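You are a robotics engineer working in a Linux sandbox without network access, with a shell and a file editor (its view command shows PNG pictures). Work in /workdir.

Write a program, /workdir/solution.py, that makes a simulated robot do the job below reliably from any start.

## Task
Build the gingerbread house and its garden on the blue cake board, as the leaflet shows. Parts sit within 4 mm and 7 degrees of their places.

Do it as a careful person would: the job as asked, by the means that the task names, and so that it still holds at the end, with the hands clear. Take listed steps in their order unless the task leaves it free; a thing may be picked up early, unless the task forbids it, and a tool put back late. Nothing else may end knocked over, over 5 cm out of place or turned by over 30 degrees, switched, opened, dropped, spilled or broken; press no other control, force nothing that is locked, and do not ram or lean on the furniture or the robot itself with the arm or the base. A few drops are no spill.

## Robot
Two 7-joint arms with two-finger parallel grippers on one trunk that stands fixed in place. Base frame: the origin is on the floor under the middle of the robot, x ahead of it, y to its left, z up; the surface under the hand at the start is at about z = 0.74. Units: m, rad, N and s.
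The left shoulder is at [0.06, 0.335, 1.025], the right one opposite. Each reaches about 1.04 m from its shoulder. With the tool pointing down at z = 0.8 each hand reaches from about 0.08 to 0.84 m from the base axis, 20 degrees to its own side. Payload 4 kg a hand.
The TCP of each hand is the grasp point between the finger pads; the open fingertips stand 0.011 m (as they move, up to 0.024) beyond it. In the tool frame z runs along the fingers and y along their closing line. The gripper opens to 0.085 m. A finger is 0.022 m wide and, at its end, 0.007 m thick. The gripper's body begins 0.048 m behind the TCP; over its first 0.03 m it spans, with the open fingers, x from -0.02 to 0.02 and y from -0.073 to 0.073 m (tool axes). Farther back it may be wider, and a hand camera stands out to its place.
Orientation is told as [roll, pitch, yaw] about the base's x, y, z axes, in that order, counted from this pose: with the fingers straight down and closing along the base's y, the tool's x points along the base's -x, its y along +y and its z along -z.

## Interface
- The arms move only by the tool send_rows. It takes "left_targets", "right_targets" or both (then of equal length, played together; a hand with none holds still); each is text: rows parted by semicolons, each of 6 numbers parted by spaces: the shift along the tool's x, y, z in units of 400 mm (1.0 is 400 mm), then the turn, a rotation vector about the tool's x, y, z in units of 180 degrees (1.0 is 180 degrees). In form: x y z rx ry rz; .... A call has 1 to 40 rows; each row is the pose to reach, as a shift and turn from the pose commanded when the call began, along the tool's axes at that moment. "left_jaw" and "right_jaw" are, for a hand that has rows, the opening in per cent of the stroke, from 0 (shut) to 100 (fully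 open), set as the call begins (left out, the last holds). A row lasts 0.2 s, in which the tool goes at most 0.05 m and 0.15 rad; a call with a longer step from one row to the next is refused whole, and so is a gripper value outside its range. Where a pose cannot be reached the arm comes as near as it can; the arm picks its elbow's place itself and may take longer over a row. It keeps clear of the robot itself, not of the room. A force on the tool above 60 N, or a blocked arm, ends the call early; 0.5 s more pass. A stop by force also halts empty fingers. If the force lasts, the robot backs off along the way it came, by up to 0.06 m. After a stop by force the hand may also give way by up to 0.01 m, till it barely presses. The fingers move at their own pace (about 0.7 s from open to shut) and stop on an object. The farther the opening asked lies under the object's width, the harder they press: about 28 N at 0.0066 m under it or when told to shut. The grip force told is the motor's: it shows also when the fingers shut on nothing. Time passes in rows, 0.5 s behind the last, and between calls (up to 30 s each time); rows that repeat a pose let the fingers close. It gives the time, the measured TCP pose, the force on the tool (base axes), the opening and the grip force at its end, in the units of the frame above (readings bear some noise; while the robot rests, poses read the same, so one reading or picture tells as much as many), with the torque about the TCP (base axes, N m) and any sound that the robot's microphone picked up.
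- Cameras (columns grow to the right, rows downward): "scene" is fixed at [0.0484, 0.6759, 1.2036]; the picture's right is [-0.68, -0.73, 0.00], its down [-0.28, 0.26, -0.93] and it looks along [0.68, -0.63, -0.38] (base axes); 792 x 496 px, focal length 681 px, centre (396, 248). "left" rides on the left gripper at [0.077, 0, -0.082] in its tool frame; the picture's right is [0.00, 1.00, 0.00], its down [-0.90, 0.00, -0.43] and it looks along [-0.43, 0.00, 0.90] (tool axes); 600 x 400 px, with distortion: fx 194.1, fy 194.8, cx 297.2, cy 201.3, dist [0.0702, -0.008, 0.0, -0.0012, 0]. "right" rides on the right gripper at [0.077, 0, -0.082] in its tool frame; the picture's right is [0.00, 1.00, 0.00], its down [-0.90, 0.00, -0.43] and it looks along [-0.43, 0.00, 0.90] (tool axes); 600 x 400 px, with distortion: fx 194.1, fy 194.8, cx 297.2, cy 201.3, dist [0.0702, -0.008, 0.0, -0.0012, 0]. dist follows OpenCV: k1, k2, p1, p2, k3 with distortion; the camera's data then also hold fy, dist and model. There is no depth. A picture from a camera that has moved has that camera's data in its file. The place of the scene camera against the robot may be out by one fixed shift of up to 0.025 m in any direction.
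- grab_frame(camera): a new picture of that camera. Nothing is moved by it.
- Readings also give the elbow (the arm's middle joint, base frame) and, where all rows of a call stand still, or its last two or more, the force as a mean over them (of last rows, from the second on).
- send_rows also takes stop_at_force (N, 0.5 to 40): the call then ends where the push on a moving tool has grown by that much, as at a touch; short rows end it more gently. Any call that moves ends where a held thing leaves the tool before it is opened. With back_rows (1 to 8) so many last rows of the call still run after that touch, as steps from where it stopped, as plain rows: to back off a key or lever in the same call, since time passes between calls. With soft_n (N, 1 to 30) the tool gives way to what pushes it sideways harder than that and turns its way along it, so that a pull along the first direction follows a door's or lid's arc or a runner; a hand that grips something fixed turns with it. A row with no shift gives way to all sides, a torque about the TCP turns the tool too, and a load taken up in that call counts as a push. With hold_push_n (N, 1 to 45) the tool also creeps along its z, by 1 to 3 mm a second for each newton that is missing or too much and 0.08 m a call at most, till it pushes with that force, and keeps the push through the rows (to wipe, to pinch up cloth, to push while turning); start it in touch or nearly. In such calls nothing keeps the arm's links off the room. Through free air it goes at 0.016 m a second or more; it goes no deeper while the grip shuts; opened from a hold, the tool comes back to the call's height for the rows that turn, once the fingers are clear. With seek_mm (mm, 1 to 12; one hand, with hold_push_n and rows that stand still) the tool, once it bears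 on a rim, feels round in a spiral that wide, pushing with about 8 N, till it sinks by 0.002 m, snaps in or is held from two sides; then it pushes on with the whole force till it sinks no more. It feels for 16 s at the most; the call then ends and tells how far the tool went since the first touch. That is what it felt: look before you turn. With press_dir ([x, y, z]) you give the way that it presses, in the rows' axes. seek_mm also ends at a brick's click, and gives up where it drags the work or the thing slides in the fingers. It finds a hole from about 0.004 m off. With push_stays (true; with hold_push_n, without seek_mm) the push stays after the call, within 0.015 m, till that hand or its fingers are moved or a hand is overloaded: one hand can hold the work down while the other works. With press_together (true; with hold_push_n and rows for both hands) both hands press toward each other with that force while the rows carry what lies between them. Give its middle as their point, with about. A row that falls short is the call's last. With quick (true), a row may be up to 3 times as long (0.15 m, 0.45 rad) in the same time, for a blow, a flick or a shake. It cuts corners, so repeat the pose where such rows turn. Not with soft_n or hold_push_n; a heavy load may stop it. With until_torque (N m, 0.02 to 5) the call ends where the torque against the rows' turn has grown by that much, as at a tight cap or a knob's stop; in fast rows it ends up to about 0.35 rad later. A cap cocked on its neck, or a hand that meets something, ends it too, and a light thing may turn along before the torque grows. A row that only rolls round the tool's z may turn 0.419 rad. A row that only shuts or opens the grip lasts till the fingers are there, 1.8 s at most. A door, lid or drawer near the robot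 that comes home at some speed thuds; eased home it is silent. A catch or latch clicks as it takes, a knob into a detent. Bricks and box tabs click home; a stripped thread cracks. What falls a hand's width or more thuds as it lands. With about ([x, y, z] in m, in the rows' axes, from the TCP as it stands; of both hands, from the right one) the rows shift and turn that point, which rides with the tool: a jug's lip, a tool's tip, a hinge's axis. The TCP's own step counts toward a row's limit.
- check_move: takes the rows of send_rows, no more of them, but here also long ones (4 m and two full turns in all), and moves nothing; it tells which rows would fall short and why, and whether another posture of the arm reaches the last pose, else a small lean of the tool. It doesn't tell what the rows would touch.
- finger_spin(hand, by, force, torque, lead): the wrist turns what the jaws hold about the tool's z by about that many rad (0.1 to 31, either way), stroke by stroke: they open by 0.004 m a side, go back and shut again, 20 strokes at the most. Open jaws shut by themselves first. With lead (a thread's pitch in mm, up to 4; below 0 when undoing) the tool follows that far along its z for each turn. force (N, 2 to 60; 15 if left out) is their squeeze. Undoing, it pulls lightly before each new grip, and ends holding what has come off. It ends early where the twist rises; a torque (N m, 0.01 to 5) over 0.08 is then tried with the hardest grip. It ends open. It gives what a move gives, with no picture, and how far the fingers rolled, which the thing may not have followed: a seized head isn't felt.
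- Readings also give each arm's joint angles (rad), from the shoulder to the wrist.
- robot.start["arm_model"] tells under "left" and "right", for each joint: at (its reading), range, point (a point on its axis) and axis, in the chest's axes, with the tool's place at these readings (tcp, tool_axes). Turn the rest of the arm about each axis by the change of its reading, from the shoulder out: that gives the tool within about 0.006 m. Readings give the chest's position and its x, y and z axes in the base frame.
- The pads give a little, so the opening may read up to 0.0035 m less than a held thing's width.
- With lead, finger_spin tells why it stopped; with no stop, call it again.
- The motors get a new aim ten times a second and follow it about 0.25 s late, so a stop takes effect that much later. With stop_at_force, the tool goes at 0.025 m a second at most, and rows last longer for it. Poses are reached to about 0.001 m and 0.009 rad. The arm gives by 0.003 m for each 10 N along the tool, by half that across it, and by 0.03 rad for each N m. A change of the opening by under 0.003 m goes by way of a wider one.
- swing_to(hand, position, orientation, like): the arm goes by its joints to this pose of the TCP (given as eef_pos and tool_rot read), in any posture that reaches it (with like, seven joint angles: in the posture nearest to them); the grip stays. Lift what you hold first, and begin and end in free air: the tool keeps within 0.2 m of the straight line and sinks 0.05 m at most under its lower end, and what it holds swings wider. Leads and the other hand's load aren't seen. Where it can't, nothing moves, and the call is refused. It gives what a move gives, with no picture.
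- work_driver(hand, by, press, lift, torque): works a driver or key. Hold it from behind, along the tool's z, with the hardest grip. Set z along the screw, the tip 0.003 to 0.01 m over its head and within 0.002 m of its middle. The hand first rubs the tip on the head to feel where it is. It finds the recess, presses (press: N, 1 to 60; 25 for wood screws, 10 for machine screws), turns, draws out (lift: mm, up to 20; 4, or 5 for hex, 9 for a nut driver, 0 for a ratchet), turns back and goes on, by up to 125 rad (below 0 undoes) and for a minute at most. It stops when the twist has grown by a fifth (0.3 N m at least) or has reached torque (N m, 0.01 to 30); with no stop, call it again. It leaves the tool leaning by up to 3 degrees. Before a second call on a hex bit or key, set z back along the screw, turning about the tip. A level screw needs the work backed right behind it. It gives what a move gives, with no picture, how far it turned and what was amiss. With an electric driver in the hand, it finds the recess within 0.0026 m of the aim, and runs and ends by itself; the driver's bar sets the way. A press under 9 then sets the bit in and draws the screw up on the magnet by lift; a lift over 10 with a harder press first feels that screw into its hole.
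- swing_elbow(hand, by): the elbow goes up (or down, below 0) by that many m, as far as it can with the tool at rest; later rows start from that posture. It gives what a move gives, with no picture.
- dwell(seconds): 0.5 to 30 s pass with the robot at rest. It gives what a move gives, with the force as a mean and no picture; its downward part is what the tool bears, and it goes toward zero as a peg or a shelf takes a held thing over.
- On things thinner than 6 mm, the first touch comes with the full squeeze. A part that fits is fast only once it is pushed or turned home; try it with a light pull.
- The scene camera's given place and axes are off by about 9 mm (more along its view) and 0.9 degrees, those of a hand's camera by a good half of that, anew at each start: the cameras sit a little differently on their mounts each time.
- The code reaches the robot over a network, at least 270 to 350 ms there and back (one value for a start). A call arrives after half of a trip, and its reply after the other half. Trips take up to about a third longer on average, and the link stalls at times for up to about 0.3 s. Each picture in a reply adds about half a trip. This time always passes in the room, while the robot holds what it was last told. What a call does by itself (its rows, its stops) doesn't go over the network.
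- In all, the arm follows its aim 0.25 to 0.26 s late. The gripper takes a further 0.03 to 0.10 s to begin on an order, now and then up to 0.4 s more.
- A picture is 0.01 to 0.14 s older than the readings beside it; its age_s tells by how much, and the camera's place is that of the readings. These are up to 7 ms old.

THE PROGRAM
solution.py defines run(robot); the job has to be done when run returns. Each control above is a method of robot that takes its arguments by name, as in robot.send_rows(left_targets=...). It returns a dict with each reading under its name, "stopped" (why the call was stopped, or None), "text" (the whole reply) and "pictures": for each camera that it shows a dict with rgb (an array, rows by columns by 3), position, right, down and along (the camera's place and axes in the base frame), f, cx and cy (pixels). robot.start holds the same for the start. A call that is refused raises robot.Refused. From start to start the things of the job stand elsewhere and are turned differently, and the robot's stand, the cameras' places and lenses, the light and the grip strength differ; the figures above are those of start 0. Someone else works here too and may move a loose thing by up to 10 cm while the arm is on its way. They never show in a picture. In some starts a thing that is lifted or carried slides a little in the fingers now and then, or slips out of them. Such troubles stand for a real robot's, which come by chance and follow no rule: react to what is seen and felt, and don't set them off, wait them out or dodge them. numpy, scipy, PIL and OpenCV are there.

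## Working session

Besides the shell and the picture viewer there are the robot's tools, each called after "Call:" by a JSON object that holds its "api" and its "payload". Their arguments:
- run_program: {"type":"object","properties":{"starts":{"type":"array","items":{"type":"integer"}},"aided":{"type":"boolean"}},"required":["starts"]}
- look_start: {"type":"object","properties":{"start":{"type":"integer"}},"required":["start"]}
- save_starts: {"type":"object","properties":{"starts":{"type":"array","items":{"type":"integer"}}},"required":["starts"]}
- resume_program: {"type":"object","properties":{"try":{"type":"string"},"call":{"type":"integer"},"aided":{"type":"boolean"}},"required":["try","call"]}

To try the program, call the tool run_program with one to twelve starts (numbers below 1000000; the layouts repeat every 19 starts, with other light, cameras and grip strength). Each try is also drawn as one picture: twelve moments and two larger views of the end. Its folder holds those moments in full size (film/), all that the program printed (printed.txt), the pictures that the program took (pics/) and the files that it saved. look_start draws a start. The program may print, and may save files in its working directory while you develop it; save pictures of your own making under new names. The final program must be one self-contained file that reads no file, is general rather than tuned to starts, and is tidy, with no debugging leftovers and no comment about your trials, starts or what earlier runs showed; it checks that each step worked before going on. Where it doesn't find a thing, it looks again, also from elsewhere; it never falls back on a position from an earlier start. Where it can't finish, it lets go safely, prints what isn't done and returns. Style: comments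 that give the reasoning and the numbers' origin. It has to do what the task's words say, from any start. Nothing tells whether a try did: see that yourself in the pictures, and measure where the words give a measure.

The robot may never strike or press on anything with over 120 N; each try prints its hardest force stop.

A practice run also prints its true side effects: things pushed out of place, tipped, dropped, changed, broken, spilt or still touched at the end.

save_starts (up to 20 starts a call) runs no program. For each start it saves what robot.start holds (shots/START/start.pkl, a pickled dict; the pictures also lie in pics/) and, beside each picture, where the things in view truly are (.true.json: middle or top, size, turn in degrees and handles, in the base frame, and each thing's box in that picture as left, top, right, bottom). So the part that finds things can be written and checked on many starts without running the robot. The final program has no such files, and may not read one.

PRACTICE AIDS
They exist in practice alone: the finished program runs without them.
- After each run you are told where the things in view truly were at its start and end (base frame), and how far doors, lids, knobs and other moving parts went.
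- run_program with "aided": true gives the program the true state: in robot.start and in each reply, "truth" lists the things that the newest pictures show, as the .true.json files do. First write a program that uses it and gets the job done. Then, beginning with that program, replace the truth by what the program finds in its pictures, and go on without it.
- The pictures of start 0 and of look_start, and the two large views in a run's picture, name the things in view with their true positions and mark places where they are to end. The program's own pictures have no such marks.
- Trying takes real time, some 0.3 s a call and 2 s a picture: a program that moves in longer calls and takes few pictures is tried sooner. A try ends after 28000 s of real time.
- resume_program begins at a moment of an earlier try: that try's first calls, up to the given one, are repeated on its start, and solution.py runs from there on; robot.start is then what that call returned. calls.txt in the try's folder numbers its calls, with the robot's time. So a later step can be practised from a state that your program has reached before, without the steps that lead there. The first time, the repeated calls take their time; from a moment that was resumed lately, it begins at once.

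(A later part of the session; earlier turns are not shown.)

View /workdir/tmp/a.png

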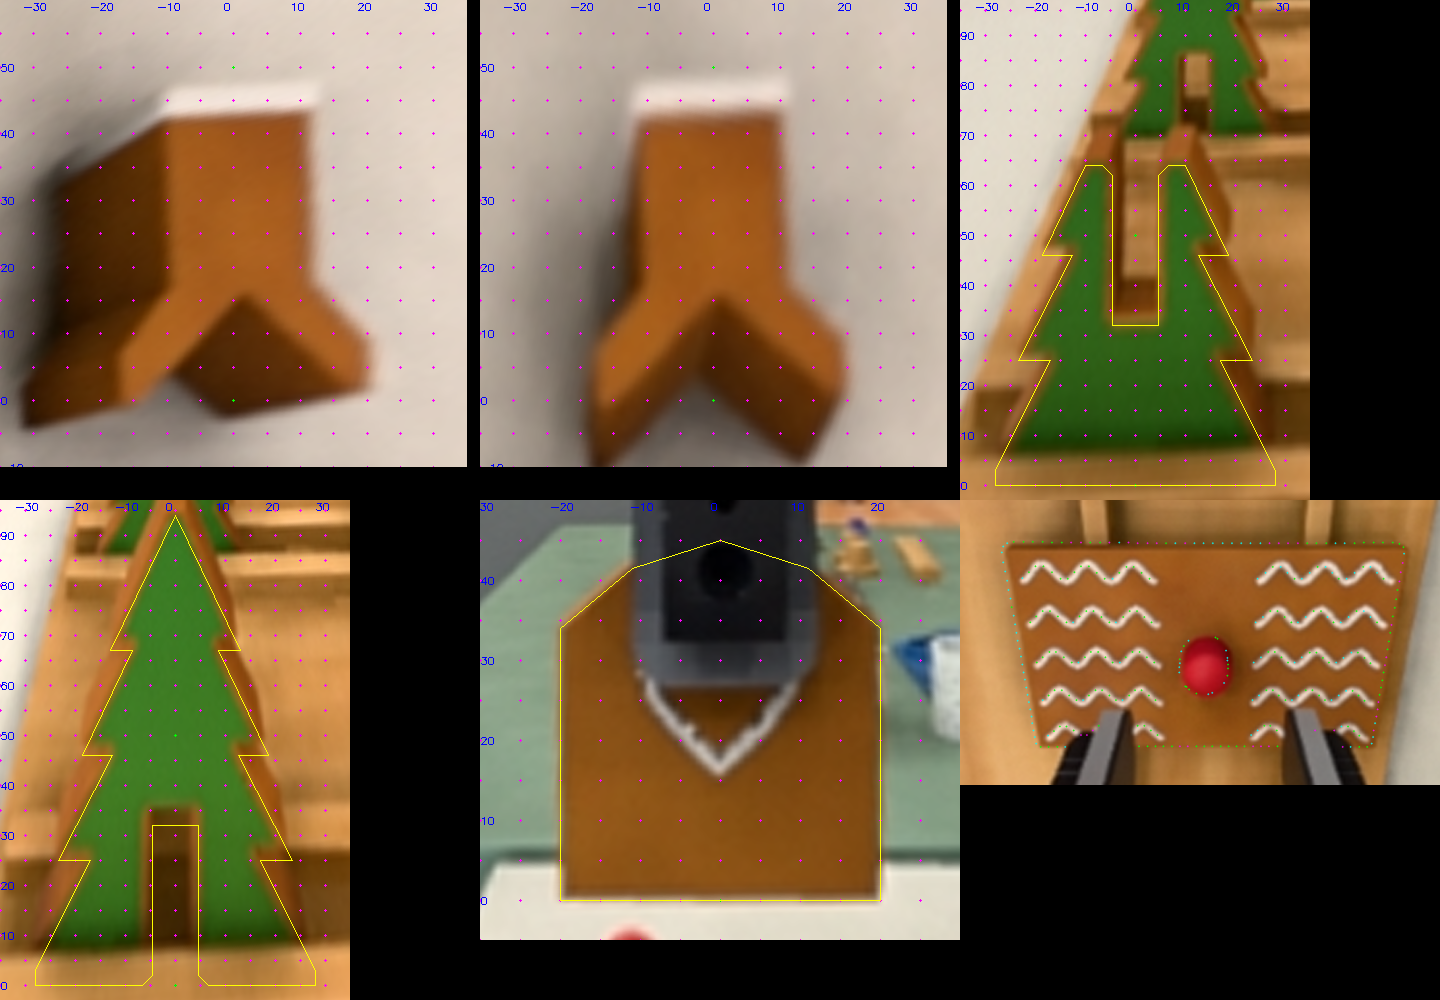

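```bash
cd /workdir; ls -la . src exp runs; wc -l src/*.py exp/*.py
```

```text
.:
total 52
drwxr-xr-x  9 agent agent 4096 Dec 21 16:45 .
drwxr-xr-x 22 root  root  4096 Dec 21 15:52 ..
drwxr-xr-x  2 agent agent 4096 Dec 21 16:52 exp
drwxr-xr-x  2 agent agent 4096 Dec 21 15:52 pics
drwxr-xr-x 18 agent agent 4096 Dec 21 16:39 runs
drwxr-xr-x 21 agent agent 4096 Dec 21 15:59 shots
-rw-r--r--  1 agent agent 4397 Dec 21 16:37 solution.py
drwxr-xr-x  2 agent agent 4096 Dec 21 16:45 src
drwxr-xr-x  3 agent agent 4096 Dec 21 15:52 start0
drwxr-xr-x  2 agent agent 4096 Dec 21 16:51 tmp

exp:
total 128
drwxr-xr-x 2 agent agent 4096 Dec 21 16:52 .
drwxr-xr-x 9 agent agent 4096 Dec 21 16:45 ..
-rw-r--r-- 1 agent agent 2624 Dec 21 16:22 base.py
-rw-r--r-- 1 agent agent  941 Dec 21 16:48 c1.py
-rw-r--r-- 1 agent agent 1344 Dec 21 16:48 c2.py
-rw-r--r-- 1 agent agent  687 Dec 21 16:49 c3.py
-rw-r--r-- 1 agent agent 1950 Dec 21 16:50 c4.py
-rw-r--r-- 1 agent agent 1204 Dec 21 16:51 c5.py
-rw-r--r-- 1 agent agent 1009 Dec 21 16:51 c6.py
-rw-r--r-- 1 agent agent 1455 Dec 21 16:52 c7.py
-rw-r--r-- 1 agent agent 2044 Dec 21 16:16 cam.py
-rw-r--r-- 1 agent agent 3993 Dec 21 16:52 dev.py
-rw-r--r-- 1 agent agent  800 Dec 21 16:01 e1.py
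-rw-r--r-- 1 agent agent 2640 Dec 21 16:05 e2.py
-rw-r--r-- 1 agent agent 1622 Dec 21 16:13 e3.py
-rw-r--r-- 1 agent agent 2521 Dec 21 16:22 e4.py
-rw-r--r-- 1 agent agent 1773 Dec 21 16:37 e5.py
-rw-r--r-- 1 agent agent 1110 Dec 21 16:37 emu.py
-rw-r--r-- 1 agent agent 1041 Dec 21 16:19 fb2.py
-rw-r--r-- 1 agent agent  331 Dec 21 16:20 fb3.py
-rw-r--r-- 1 agent agent 1000 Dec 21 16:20 fb4.py
-rw-r--r-- 1 agent agent 2124 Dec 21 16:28 fb5.py
-rw-r--r-- 1 agent agent 4934 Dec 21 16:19 fitboard.py
-rw-r--r-- 1 agent agent  448 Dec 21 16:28 kin.py
-rw-r--r-- 1 agent agent 1356 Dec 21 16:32 lay.py
-rw-r--r-- 1 agent agent  591 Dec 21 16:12 mont.py
-rw-r--r-- 1 agent agent  526 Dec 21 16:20 o1.py
-rw-r--r-- 1 agent agent 1993 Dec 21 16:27 o2.py
-rw-r--r-- 1 agent agent  650 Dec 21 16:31 o3.py
-rw-r--r-- 1 agent agent 1073 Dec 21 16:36 sw.py
-rw-r--r-- 1 agent agent  797 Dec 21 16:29 t1.py

runs:
total 72
drwxr-xr-x 18 agent agent 4096 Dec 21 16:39 .
drwxr-xr-x  9 agent agent 4096 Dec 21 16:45 ..
drwxr-xr-x  3 agent agent 4096 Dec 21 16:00 002_start1
drwxr-xr-x  4 agent agent 4096 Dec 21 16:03 003_start4
drwxr-xr-x  4 agent agent 4096 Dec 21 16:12 004_start4
drwxr-xr-x  4 agent agent 4096 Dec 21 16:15 005_start1
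drwxr-xr-x  4 agent agent 4096 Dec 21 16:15 005_start13
drwxr-xr-x  4 agent agent 4096 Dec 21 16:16 005_start17
drwxr-xr-x  4 agent agent 4096 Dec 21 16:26 006_start13
drwxr-xr-x  4 agent agent 4096 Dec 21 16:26 006_start4
drwxr-xr-x  4 agent agent 4096 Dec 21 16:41 007_start1
drwxr-xr-x  4 agent agent 4096 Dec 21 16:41 007_start13
drwxr-xr-x  4 agent agent 4096 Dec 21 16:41 007_start16
drwxr-xr-x  4 agent agent 4096 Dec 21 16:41 007_start17
drwxr-xr-x  4 agent agent 4096 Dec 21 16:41 007_start2
drwxr-xr-x  4 agent agent 4096 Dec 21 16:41 007_start3
drwxr-xr-x  4 agent agent 4096 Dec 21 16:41 007_start6
drwxr-xr-x  4 agent agent 4096 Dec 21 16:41 007_start7

src:
total 48
drwxr-xr-x 2 agent agent  4096 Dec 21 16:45 .
drwxr-xr-x 9 agent agent  4096 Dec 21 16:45 ..
-rw-r--r-- 1 agent agent   873 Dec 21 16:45 00_head.py
-rw-r--r-- 1 agent agent  3347 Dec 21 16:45 10_geometry.py
-rw-r--r-- 1 agent agent 16443 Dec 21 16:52 20_shapes.py
-rw-r--r-- 1 agent agent 11926 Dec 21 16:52 30_vision.py
   24 src/00_head.py
   96 src/10_geometry.py
  298 src/20_shapes.py
  210 src/30_vision.py
   47 exp/base.py
   14 exp/c1.py
   17 exp/c2.py
    9 exp/c3.py
   31 exp/c4.py
   19 exp/c5.py
   11 exp/c6.py
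   19 exp/c7.py
   32 exp/cam.py
   61 exp/dev.py
   19 exp/e1.py
   49 exp/e2.py
   30 exp/e3.py
   44 exp/e4.py
   31 exp/e5.py
   20 exp/emu.py
   16 exp/fb2.py
    4 exp/fb3.py
   14 exp/fb4.py
   27 exp/fb5.py
   77 exp/fitboard.py
    8 exp/kin.py
   21 exp/lay.py
   10 exp/mont.py
   12 exp/o1.py
   26 exp/o2.py
   12 exp/o3.py
   21 exp/sw.py
   15 exp/t1.py
 1344 total
```

```bash
cd /workdir; cat src/00_head.py src/10_geometry.py src/20_shapes.py
```

```text
"""Builds the gingerbread house and its garden on the blue cake board.

The program keeps a model of every thing on the table and fits these models to the hand cameras'
pictures. For each step of the leaflet it plans a grasp that serves both at the part and at its
place (or a handover where none does), measures the held part against the board with both
cameras, lowers it by touch, and looks whether it sits before and after letting go.

Lengths are in mm and poses are 4 x 4 matrices; only the class Arm speaks the robot's units.
"""
import itertools
from functools import cached_property, lru_cache

import cv2
import numpy as np
from numpy.linalg import inv, norm
from scipy.spatial.transform import Rotation

RANDOM = np.random.default_rng(0)
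X, Y, Z = np.eye(3)


class Trouble(Exception):
    """A step did not work out; the message says what was seen or felt."""


# ------------------------------------------------------------------------------------ geometry

def unit(v):
    return v / np.maximum(norm(v, axis=-1, keepdims=True), 1e-9)


def dot(a, b):
    return np.einsum('...i,...i->...', a, b)


def pose(axes=np.eye(3), place=(0, 0, 0)):
    """A pose, or a stack of poses where the axes or the places are stacked."""
    result = np.zeros(np.broadcast_shapes(np.shape(axes)[:-2], np.shape(place)[:-1]) + (4, 4))
    result[..., :3, :3], result[..., :3, 3], result[..., 3, 3] = axes, place, 1
    return result


def shift(by):
    return pose(place=by)


def turn(vector):
    """The pose that turns about the origin by a rotation vector."""
    return pose(Rotation.from_rotvec(vector).as_matrix())


def spin(degrees, axis=Z):
    return turn(np.multiply.outer(np.radians(degrees), axis))


def frame(z, x, place=(0, 0, 0)):
    """The pose with this z axis and its x axis as near to x as can be."""
    z = unit(np.asarray(z, float))
    y = unit(np.cross(z, x))
    return pose(np.stack(np.broadcast_arrays(np.cross(y, z), y, z), -1), place)


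def carried(by, points):
    """Points (n, 3) moved by a pose, or by each pose of a stack."""
    return points @ np.swapaxes(by[..., :3, :3], -1, -2) + by[..., None, :3, 3]


def twist(step):
    """A pose as six numbers: its shift and its rotation vector."""
    return np.concatenate([step[..., :3, 3], Rotation.from_matrix(step[..., :3, :3]).as_rotvec()], -1)


def untwist(numbers):
    return shift(numbers[..., :3]) @ turn(numbers[..., 3:])


def ramp(value, zero, one):
    """Rises evenly from 0 to 1 between the two values."""
    return np.clip((value - zero) / (one - zero), 0, 1)


def spread(low, high, step):
    """The middles of equal cells, about a step wide, from low to high."""
    count = max(1, round(abs(high - low) / step))
    return low + (high - low) * (np.arange(count) + .5) / count


def along(line, step):
    """Points about a step apart on a polyline: places, directions and the length each stands for."""
    line = np.asarray(line, float)
    rows = []
    for a, b in zip(line, line[1:]):
        parts = spread(0, 1, step / norm(b - a))
        rows += [(a + t * (b - a), unit(b - a), norm(b - a) / len(parts)) for t in parts]
    return [np.array(column) for column in zip(*rows)]


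def arc(centre, radius, first=0, last=360, count=13):
    angles = np.radians(np.linspace(first, last, count))
    return [tuple(p) for p in centre + radius * np.c_[np.cos(angles), np.sin(angles)]]


def mirrored(half):
    """The whole of a symmetric line, from its right half."""
    return list(half) + [(-x, z) for x, z in half[::-1] if x]


def directions(count):
    """Unit vectors spread evenly over the sphere (a golden-angle spiral)."""
    z, angle = spread(-1, 1, 2 / count), 2.399963 * np.arange(count)
    return np.c_[np.sqrt(1 - z * z) * np.cos(angle), np.sqrt(1 - z * z) * np.sin(angle), z]


def table_of(rows, *names):
    """Stacks groups of rows into named columns; a group gives an array or one value per column."""
    columns = [[np.broadcast_to(value, (len(group[0]),) + ((3,) if name.endswith('3') else ()))
                for name, value in zip(names, group)] for group in rows]
    return {name.rstrip('3'): np.concatenate([group[k] for group in columns])
            for k, name in enumerate(names)}


# -------------------------------------------------------------------------------------- shapes

# What a surface looks like. ICING is a thin bright line; PLAIN is never looked for.
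BISCUIT, GREEN, RED, BLUE, WOOD, WHITE, ICING, PLAIN = range(8)
SHARP, ROUND, LINE = range(3)
NONE = np.zeros(3)


class Prism:
    """An outline (anticlockwise, in the two other axes) drawn out along an axis."""

    def __init__(self, outline, axis, low, high, face=PLAIN, side=None):
        self.outline, self.axis, self.ends = np.array(outline, float), axis, (low, high)
        self.face, self.side = face, face if side is None else side
        self.box = np.array([self.lift(self.outline.min(0), low), self.lift(self.outline.max(0), high)])

    def lift(self, flat, level=0.):
        return np.insert(np.asarray(flat, float), self.axis, level, axis=-1)

    def flat_distance(self, flat):
        """Distance of points in the outline's plane from the outline, below 0 inside."""
        edge = np.roll(self.outline, -1, 0) - self.outline
        away = flat[..., None, :] - self.outline
        foot = np.clip(dot(away, edge) / dot(edge, edge), 0, 1)
        distance = norm(away - foot[..., None] * edge, axis=-1).min(-1)
        crosses = (away[..., 1] < 0) != (away[..., 1] < edge[:, 1])
        left = (edge[:, 0] * away[..., 1] - edge[:, 1] * away[..., 0]) * edge[:, 1] > 0
        return np.where((crosses & left).sum(-1) % 2, -distance, distance)

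    def distance(self, grid):
        flat = np.stack(np.meshgrid(*[g for k, g in enumerate(grid) if k != self.axis], indexing='ij'), -1)
        across = np.expand_dims(self.flat_distance(flat), self.axis)
        level = np.ix_(*grid)[self.axis]
        beyond = np.maximum(self.ends[0] - level, level - self.ends[1])
        return np.where((across > 0) & (beyond > 0), np.hypot(across, beyond), np.maximum(across, beyond))

    def rim(self, step):
        flat, tangent, length = along([*self.outline, self.outline[0]], step)
        return flat, self.lift(tangent), self.lift(tangent[:, ::-1] * (1, -1)), length

    def patches(self, step):
        low, high = self.outline.min(0), self.outline.max(0)
        grid = np.array(list(itertools.product(*[spread(a, b, step) for a, b in zip(low, high)])))
        inner = grid[self.flat_distance(grid) < 0]
        for level, sign in zip(self.ends, (-1, 1)):
            yield self.lift(inner, level), self.lift((0, 0), sign), np.prod(high - low) / len(grid), self.face
        flat, _, outward, length = self.rim(step)
        levels = spread(*self.ends, step)
        for level in levels:
            yield self.lift(flat, level), outward, length * np.ptp(self.ends) / len(levels), self.side

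    def corners(self, step):
        flat = np.vstack([self.outline, self.rim(step)[0]])
        return np.vstack([self.lift(flat, level) for level in self.ends])

    def edges(self, step):
        flat, tangent, outward, _ = self.rim(step)
        for level, sign in zip(self.ends, (-1, 1)):
            yield self.lift(flat, level), tangent, self.lift((0, 0), sign), outward, 0, SHARP, self.face, self.side
        after = unit(np.roll(self.outline, -1, 0) - self.outline)[:, ::-1] * (1, -1)
        before = np.roll(after, 1, 0)
        convex = before[:, 0] * after[:, 1] > before[:, 1] * after[:, 0]
        for level in spread(*self.ends, step):
            yield (self.lift(self.outline[convex], level), self.lift((0, 0), 1), self.lift(before[convex]),
                   self.lift(after[convex]), 0, SHARP, self.side, self.side)


def block(x, y, z, look=PLAIN):
    return Prism([(x[0], y[0]), (x[1], y[0]), (x[1], y[1]), (x[0], y[1])], 2, *z, look)


def peg(x, y, radius, z, look=PLAIN):
    return Prism(arc((x, y), radius)[:-1], 2, *z, look)


class Rod:
    """All within a radius of a line piece; with both ends alike it is a ball."""

    def __init__(self, a, b, radius, look=PLAIN):
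        self.a, self.b, self.radius, self.face = np.array(a, float), np.array(b, float), radius, look
        self.way, self.length = unit(self.b - self.a), norm(self.b - self.a)
        self.box = np.array([np.minimum(a, b) - radius, np.maximum(a, b) + radius])

    def distance(self, grid):
        away = np.stack(np.meshgrid(*grid, indexing='ij'), -1) - self.a
        return norm(away - np.clip(away @ self.way, 0, self.length)[..., None] * self.way, axis=-1) - self.radius

    def patches(self, step):
        count = max(12, round(4 * np.pi * (self.radius / step) ** 2))
        out = directions(count)
        centres = np.where((out @ self.way > 0)[:, None], self.b, self.a)
        yield centres + self.radius * out, out, 4 * np.pi * self.radius ** 2 / count, self.face
        if self.length:
            angles = spread(0, 360, min(60, np.degrees(step / self.radius)))
            out = (frame(self.way, self.way[::-1] + (1, 2, 3)) @ spin(angles))[:, :3, 0]
            for centre, _, length in zip(*along([self.a, self.b], step)):
                yield centre + self.radius * out, out, length * 2 * np.pi * self.radius / len(out), self.face

    def corners(self, step):
        return np.vstack([group[0] for group in self.patches(step)])

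    def edges(self, step):
        """A round thing's outline lies a radius beside its axis, square to the line of sight."""
        ways = directions(round(2 * np.pi * self.radius / step) + 2)
        for end, outward in ((self.a, -self.way), (self.b, self.way)):
            yield np.tile(end, (len(ways), 1)), ways, outward, NONE, self.radius, ROUND, self.face, self.face
        for side in (-1, 1) if self.length else ():
            yield along([self.a, self.b], step)[0], side * self.way, NONE, NONE, self.radius, ROUND, self.face, self.face


class Shape:
    """Solids and icing lines, with what is needed to see, avoid and grasp them."""

    FAR = 15        # distances from the surface are kept up to this

    def __init__(self, name, solids, icing=(), alike=(np.eye(4),), step=3, cell=1):
        self.name, self.solids, self.icing, self.alike = name, solids, icing, np.array(alike)
        self.step, self.cell = step, cell
        boxes = np.array([solid.box for solid in solids])
        self.box = np.array([boxes[:, 0].min(0), boxes[:, 1].max(0)])
        self.middle, self.radius = self.box.mean(0), norm(self.box[1] - self.box[0]) / 2
        self.keys = np.array(list(itertools.product(*self.box.T)))      # errors of a pose are told at these

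    @cached_property
    def field(self):
        grid = [np.arange(low - self.FAR, high + self.FAR + self.cell, self.cell) for low, high in self.box.T]
        field = np.full([len(g) for g in grid], self.FAR, np.float16)
        for solid in self.solids:
            near = tuple(slice(*np.searchsorted(g, (low - self.FAR, high + self.FAR)))
                         for g, (low, high) in zip(grid, solid.box.T))
            field[near] = np.minimum(field[near], solid.distance([g[n] for g, n in zip(grid, near)]))
        return field

    def distance(self, points):
        """Distance of points (in the shape's frame) from its surface, below 0 inside."""
        index = ((points - self.box[0] + self.FAR) / self.cell + .5).astype(int)
        return self.field.take(np.ravel_multi_index(np.moveaxis(index, -1, 0), self.field.shape, 'clip')).astype(float)

    def blocks(self, eye, points):
        """Which lines from the eye to the points pass through the shape."""
        rays = points - eye + 1e-9
        lengths = norm(rays, axis=1)
        near, far = (self.box[0] - eye) / rays, (self.box[1] - eye) / rays
        enter = np.maximum(np.minimum(near, far).max(1), 40 / lengths)      # from outside the camera's case
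        leave = np.minimum(np.maximum(near, far).min(1), 1 - 1.5 / lengths)
        counts = np.maximum(np.ceil((leave - enter) * lengths / (2 * self.cell)), 0).astype(int)
        ray = np.repeat(np.arange(len(points)), counts)
        share = (np.arange(len(ray)) - (np.cumsum(counts) - counts)[ray] + .5) / counts[ray]
        tried = eye + rays[ray] * (enter[ray] + share * (leave - enter)[ray])[:, None]
        return np.bincount(ray[self.distance(tried) < -.6 * self.cell], minlength=len(points)) > 0

    def lines(self, step):
        """Icing on the first solid's faces: places, tangents, normals and lengths."""
        plate = self.solids[0]
        for line, sides in self.icing:
            flat, tangent, length = along(line, step)
            for sign in sides:
                yield plate.lift(flat, plate.ends[sign > 0] + sign * .5), plate.lift(tangent), sign * Y, length

    @cached_property
    def edges(self):
        rows = [group for solid in self.solids if solid.face != PLAIN for group in solid.edges(self.step)]
        rows += [(at, tangent, normal, NONE, 0, LINE, ICING, ICING) for at, tangent, normal, _ in self.lines(self.step)]
        return table_of(rows, 'at3', 'tangent3', 'first3', 'second3', 'radius', 'kind', 'look', 'other')

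    @lru_cache(None)
    def patches(self, step):
        """Bits of the outer surface, with their normals, areas and looks."""
        rows = [group for solid in self.solids for group in solid.patches(step)]
        # Icing counts as 4 mm wide, twice what it is, since it tells the plates apart.
        rows += [(at, normal, 4 * length, ICING) for at, _, normal, length in self.lines(step)]
        found = table_of(rows, 'at3', 'normal3', 'area', 'look')
        outer = self.distance(found['at'] + 1.5 * self.cell * found['normal']) > .3
        return {name: column[outer] for name, column in found.items()}

    @cached_property
    def skin(self):
        """Points on the surface, too close together for a 7 mm plate to pass between them."""
        return np.vstack([self.patches(6)['at']] + [s.corners(6) for s in self.solids if isinstance(s, Prism)])

    def apart(self, a, b):
        """How far two poses of the shape differ, at the worst point; poses that look alike count as one."""
        return norm(carried(a @ self.alike, self.keys) - carried(b, self.keys), axis=-1).max(-1).min()


# The kit, measured in calibrated close pictures. A plate is 7 mm thick along its y, its foot's
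# middle is the origin and z is up. Slots are 9 mm wide.

def plate(name, half, icing=(), face=BISCUIT):
    lines = [(line, (-1, 1)) for line in icing]
    return Shape(name, [Prism(mirrored(half), 1, -3.5, 3.5, face, BISCUIT)], lines, spin([0, 180]))


def gable(name, doorway, icing):
    half = doorway + [(31.5, 2), (31.5, 28), (40.5, 28), (40.5, 2), (42.5, 0), (52, 0), (52, 29), (63, 43.8),
                      (58.6, 48), (54.3, 43.7), (0, 98)]
    return plate(name, half, icing + [mirrored([(28.5, 60), (0, 88.5)])])


def picket(x):
    return [(x + 6.7, 20.5), (x + 6.7, 28), (x, 36), (x - 6.7, 28), (x - 6.7, 20.5)]


def zigzag(x, side):
    return [(x + 3 * (-1) ** k, side * (16 + 7 * k)) for k in range(7)]


WALL = plate('wall', [(60, 0), (60, 56), (48.5, 56), (46.5, 54), (46.5, 28), (37.5, 28), (37.5, 54), (35.5, 56)],
             [[(s * x, 15.5), (s * x, 37.5)] for s in (-1, 1) for x in (7, 17, 27)]
             + [[(s * 7, z), (s * 27, z)] for s in (-1, 1) for z in (15.5, 26.5, 37.5)])
DOOR = gable('door gable', [(0, 40), (8.5, 36), (12, 28), (12, 0), (29.5, 0)],
             [mirrored([(16.3, 1), (16.3, 28), (11.5, 39), (0, 43.5)]), arc((0, 62), 8.3)])
WINDOW = gable('window gable', [(29.5, 0)], [arc((0, 39.5), 14), [(-14, 39.5), (14, 39.5)], [(0, 25.5), (0, 53.5)]])
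TIERS = [(28, 0), (28, 3), (17, 25), (23.5, 25), (12.5, 46), (18.5, 46)]
FORKED = plate('forked tree half', TIERS + [(10, 64), (6.5, 64), (4.5, 62), (4.5, 32)], face=GREEN)
POINTED = plate('pointed tree half', [(4.5, 32), (4.5, 2), (6.5, 0)] + TIERS + [(8.5, 67), (13, 67), (0, 94)], face=GREEN)
FENCE = plate('fence', [(40, 0)] + picket(33.3)[1:] + picket(11.1),
              [[(-37, 13.7), (37, 13.7)]] + [[(x, 9.5), (x, 29)] for x in (-33.3, -11.1, 11.1, 33.3)])
GATE = plate('gate', [(20, 0), (20, 34), (11, 41.5), (0, 45)])
ROOF = Shape('roof panel', [Prism(mirrored([(37.5, -62), (37.5, 62)]), 1, -3.5, 3.5, BISCUIT),
                            Rod((0, 4.5, 0), (0, 12.5, 0), 8, RED)],
             [(zigzag(x, side), (1,)) for x in range(-30, 31, 15) for side in (-1, 1)], spin([0, 180], Y))
CHIMNEY = Shape('chimney', [Prism(mirrored([(0, 15), (15, 0), (21, 6), (11, 16), (11, 42)]), 1, -12, 12, BISCUIT),
                            block((-13, 13), (-13, 13), (42, 46), WHITE)], alike=spin([0, 180]))
LOLLIPOP = Shape('lollipop', [Rod((0, 0, 52), (0, 0, 52), 12, RED), Rod((0, 0, 3), (0, 0, 42), 3, WHITE)], step=2)
LOLLIPOP.keys = np.array([(0, 0, 0), (0, 0, 52.)])
PARTS = [WALL, DOOR, WINDOW, ROOF, CHIMNEY, FORKED, POINTED, LOLLIPOP, GATE, FENCE]


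def cake_board():
    """The board: origin in the middle of its top, x along its length, the fence on the side of -y."""
    outline = sum((arc((133.2 * i, 83.3 * j), 14, a, a + 90, 4)
                   for i, j, a in ((1, 1, 0), (-1, 1, 90), (-1, -1, 180), (1, -1, 270))), [])
    solids = [Prism(outline, 2, -12, 0, BLUE, PLAIN)]

    def channel(x, y, way, spans, stop):
        """Two rows of icing beads 6.8 mm to either side of a plate's place, and a stop at each end."""
        middle, across = np.array((x, y, 3.9)), np.cross(Z, way)
        for side in (-1, 1):
            for span in spans:
                solids.append(Rod(*(middle + side * 6.8 * across + np.outer(span, way)), 2.5, WHITE))
            solids.append(Rod(*(middle + side * stop * way + np.outer((-3, 3), across)), 2.5, WHITE))

    channel(0, -80, X, [(-16, 16)], 23.3)
    for side in (-1, 1):
        channel(36 * side, 25, Y, [(-30, 30)], 63.3)
        channel(90 * side, -80, X, [(-36, 36)], 43.3)
        channel(108 * side, 30, X, [(-26.2, -12), (12, 26.2)], 31.3)
        solids.append(peg(80 * side, -35, 7.7, (0, 13.2), WHITE))
    return Shape('cake board', solids, step=6)


BOARD = cake_board()
# For a first fit: only the edges of the blue that no row of beads runs beside.
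BARE_BOARD = Shape('cake board', BOARD.solids[:1], step=6)
BARE_BOARD.edges = {name: column[BARE_BOARD.edges['at'][:, 1] > -60] for name, column in BARE_BOARD.edges.items()}


def rails(x, y):
    """The two strips of wood between which plates stand in a rack."""
    return [block(x, sorted((y + 4.3 * side, y + 9.3 * side)), (0, 8), WOOD) for side in (-1, 1)]


# The two racks, with the origin on their tops, and where the kit's standing parts come in them.
RACK = Shape('rack', [block((-177, 73), (-26, 233), (-8, 0), WOOD)]
             + [strip for y in (0, 65, 130, 195) for strip in rails((-174, 70), y)], step=8)
TRAY = Shape('tray', [block((-36, 214), (-31, 277), (-8, 0), WOOD), *rails((-32, 32), 0), *rails((-33, 211), 70)]
             + [block((-33, 211), (y - 4, y + 4), (0, 10), WOOD) for y in (168, 241)]
             + [peg(x, 0, 9, (0, 18), WOOD) for x in (120, 180)], step=8)
PACKED = {RACK: [(shape, shift((x, 65 * row, 0)))
                 for x, column in ((0, (WALL, WALL, DOOR, WINDOW)), (-135, (FORKED, FORKED, POINTED, POINTED)))
                 for row, shape in enumerate(column)],
          TRAY: [(GATE, shift((0, 0, 0))), (FENCE, shift((26, 70, 0))), (FENCE, shift((150, 70, 0)))]}


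@lru_cache(32)
def gripper(width):
    """The hand in the tool frame at this opening: a four-bar linkage with 57.5 mm links."""
    a = width / 2
    tip = fingertip(width)
    elbow = np.array([57 + 5 * a / 42.5, -65 - 24 * a / 42.5])
    links = [(8, -78), (31, -92), elbow + (3, -7), elbow + (8, 0), (a + 32, tip - 48), (a + 16, tip - 38),
             (a + 3, tip - 38), (a + 1, tip - 46)]
    profiles = [([(a, tip - 38), (a + 7.5, tip - 38), (a + 7.5, tip), (a, tip)], 11),
                ([(a + 7.5, tip - 38), (a + 16, tip - 38), (a + 13, tip - 7), (a + 7.5, tip - 5)], 8), (links, 20)]
    solids = [Prism((np.array(outline) * (side, 1))[::side], 0, -half, half)
              for outline, half in profiles for side in (-1, 1)]
    solids += [block((-20, 20), (-36, 36), (-95, -52)), peg(0, 0, 40, (-150, -92)), peg(0, 0, 47, (-350, -150)),
               block((-58, -30), (-20, 20), (-120, -78)), block((35, 87), (-45, 45), (-162, -138)),
               Prism([(30, -130), (82, -124), (100, -90), (70, -80), (58, -106), (30, -112)], 1, -22, 22)]
    return Shape('hand', solids, cell=2)


def fingertip(width):
    """How far the fingers reach beyond the TCP: 11 mm when open, 24 mm when shut."""
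    return np.sqrt(57.5 ** 2 - (width / 2 - 5.7) ** 2) - 33.1
```

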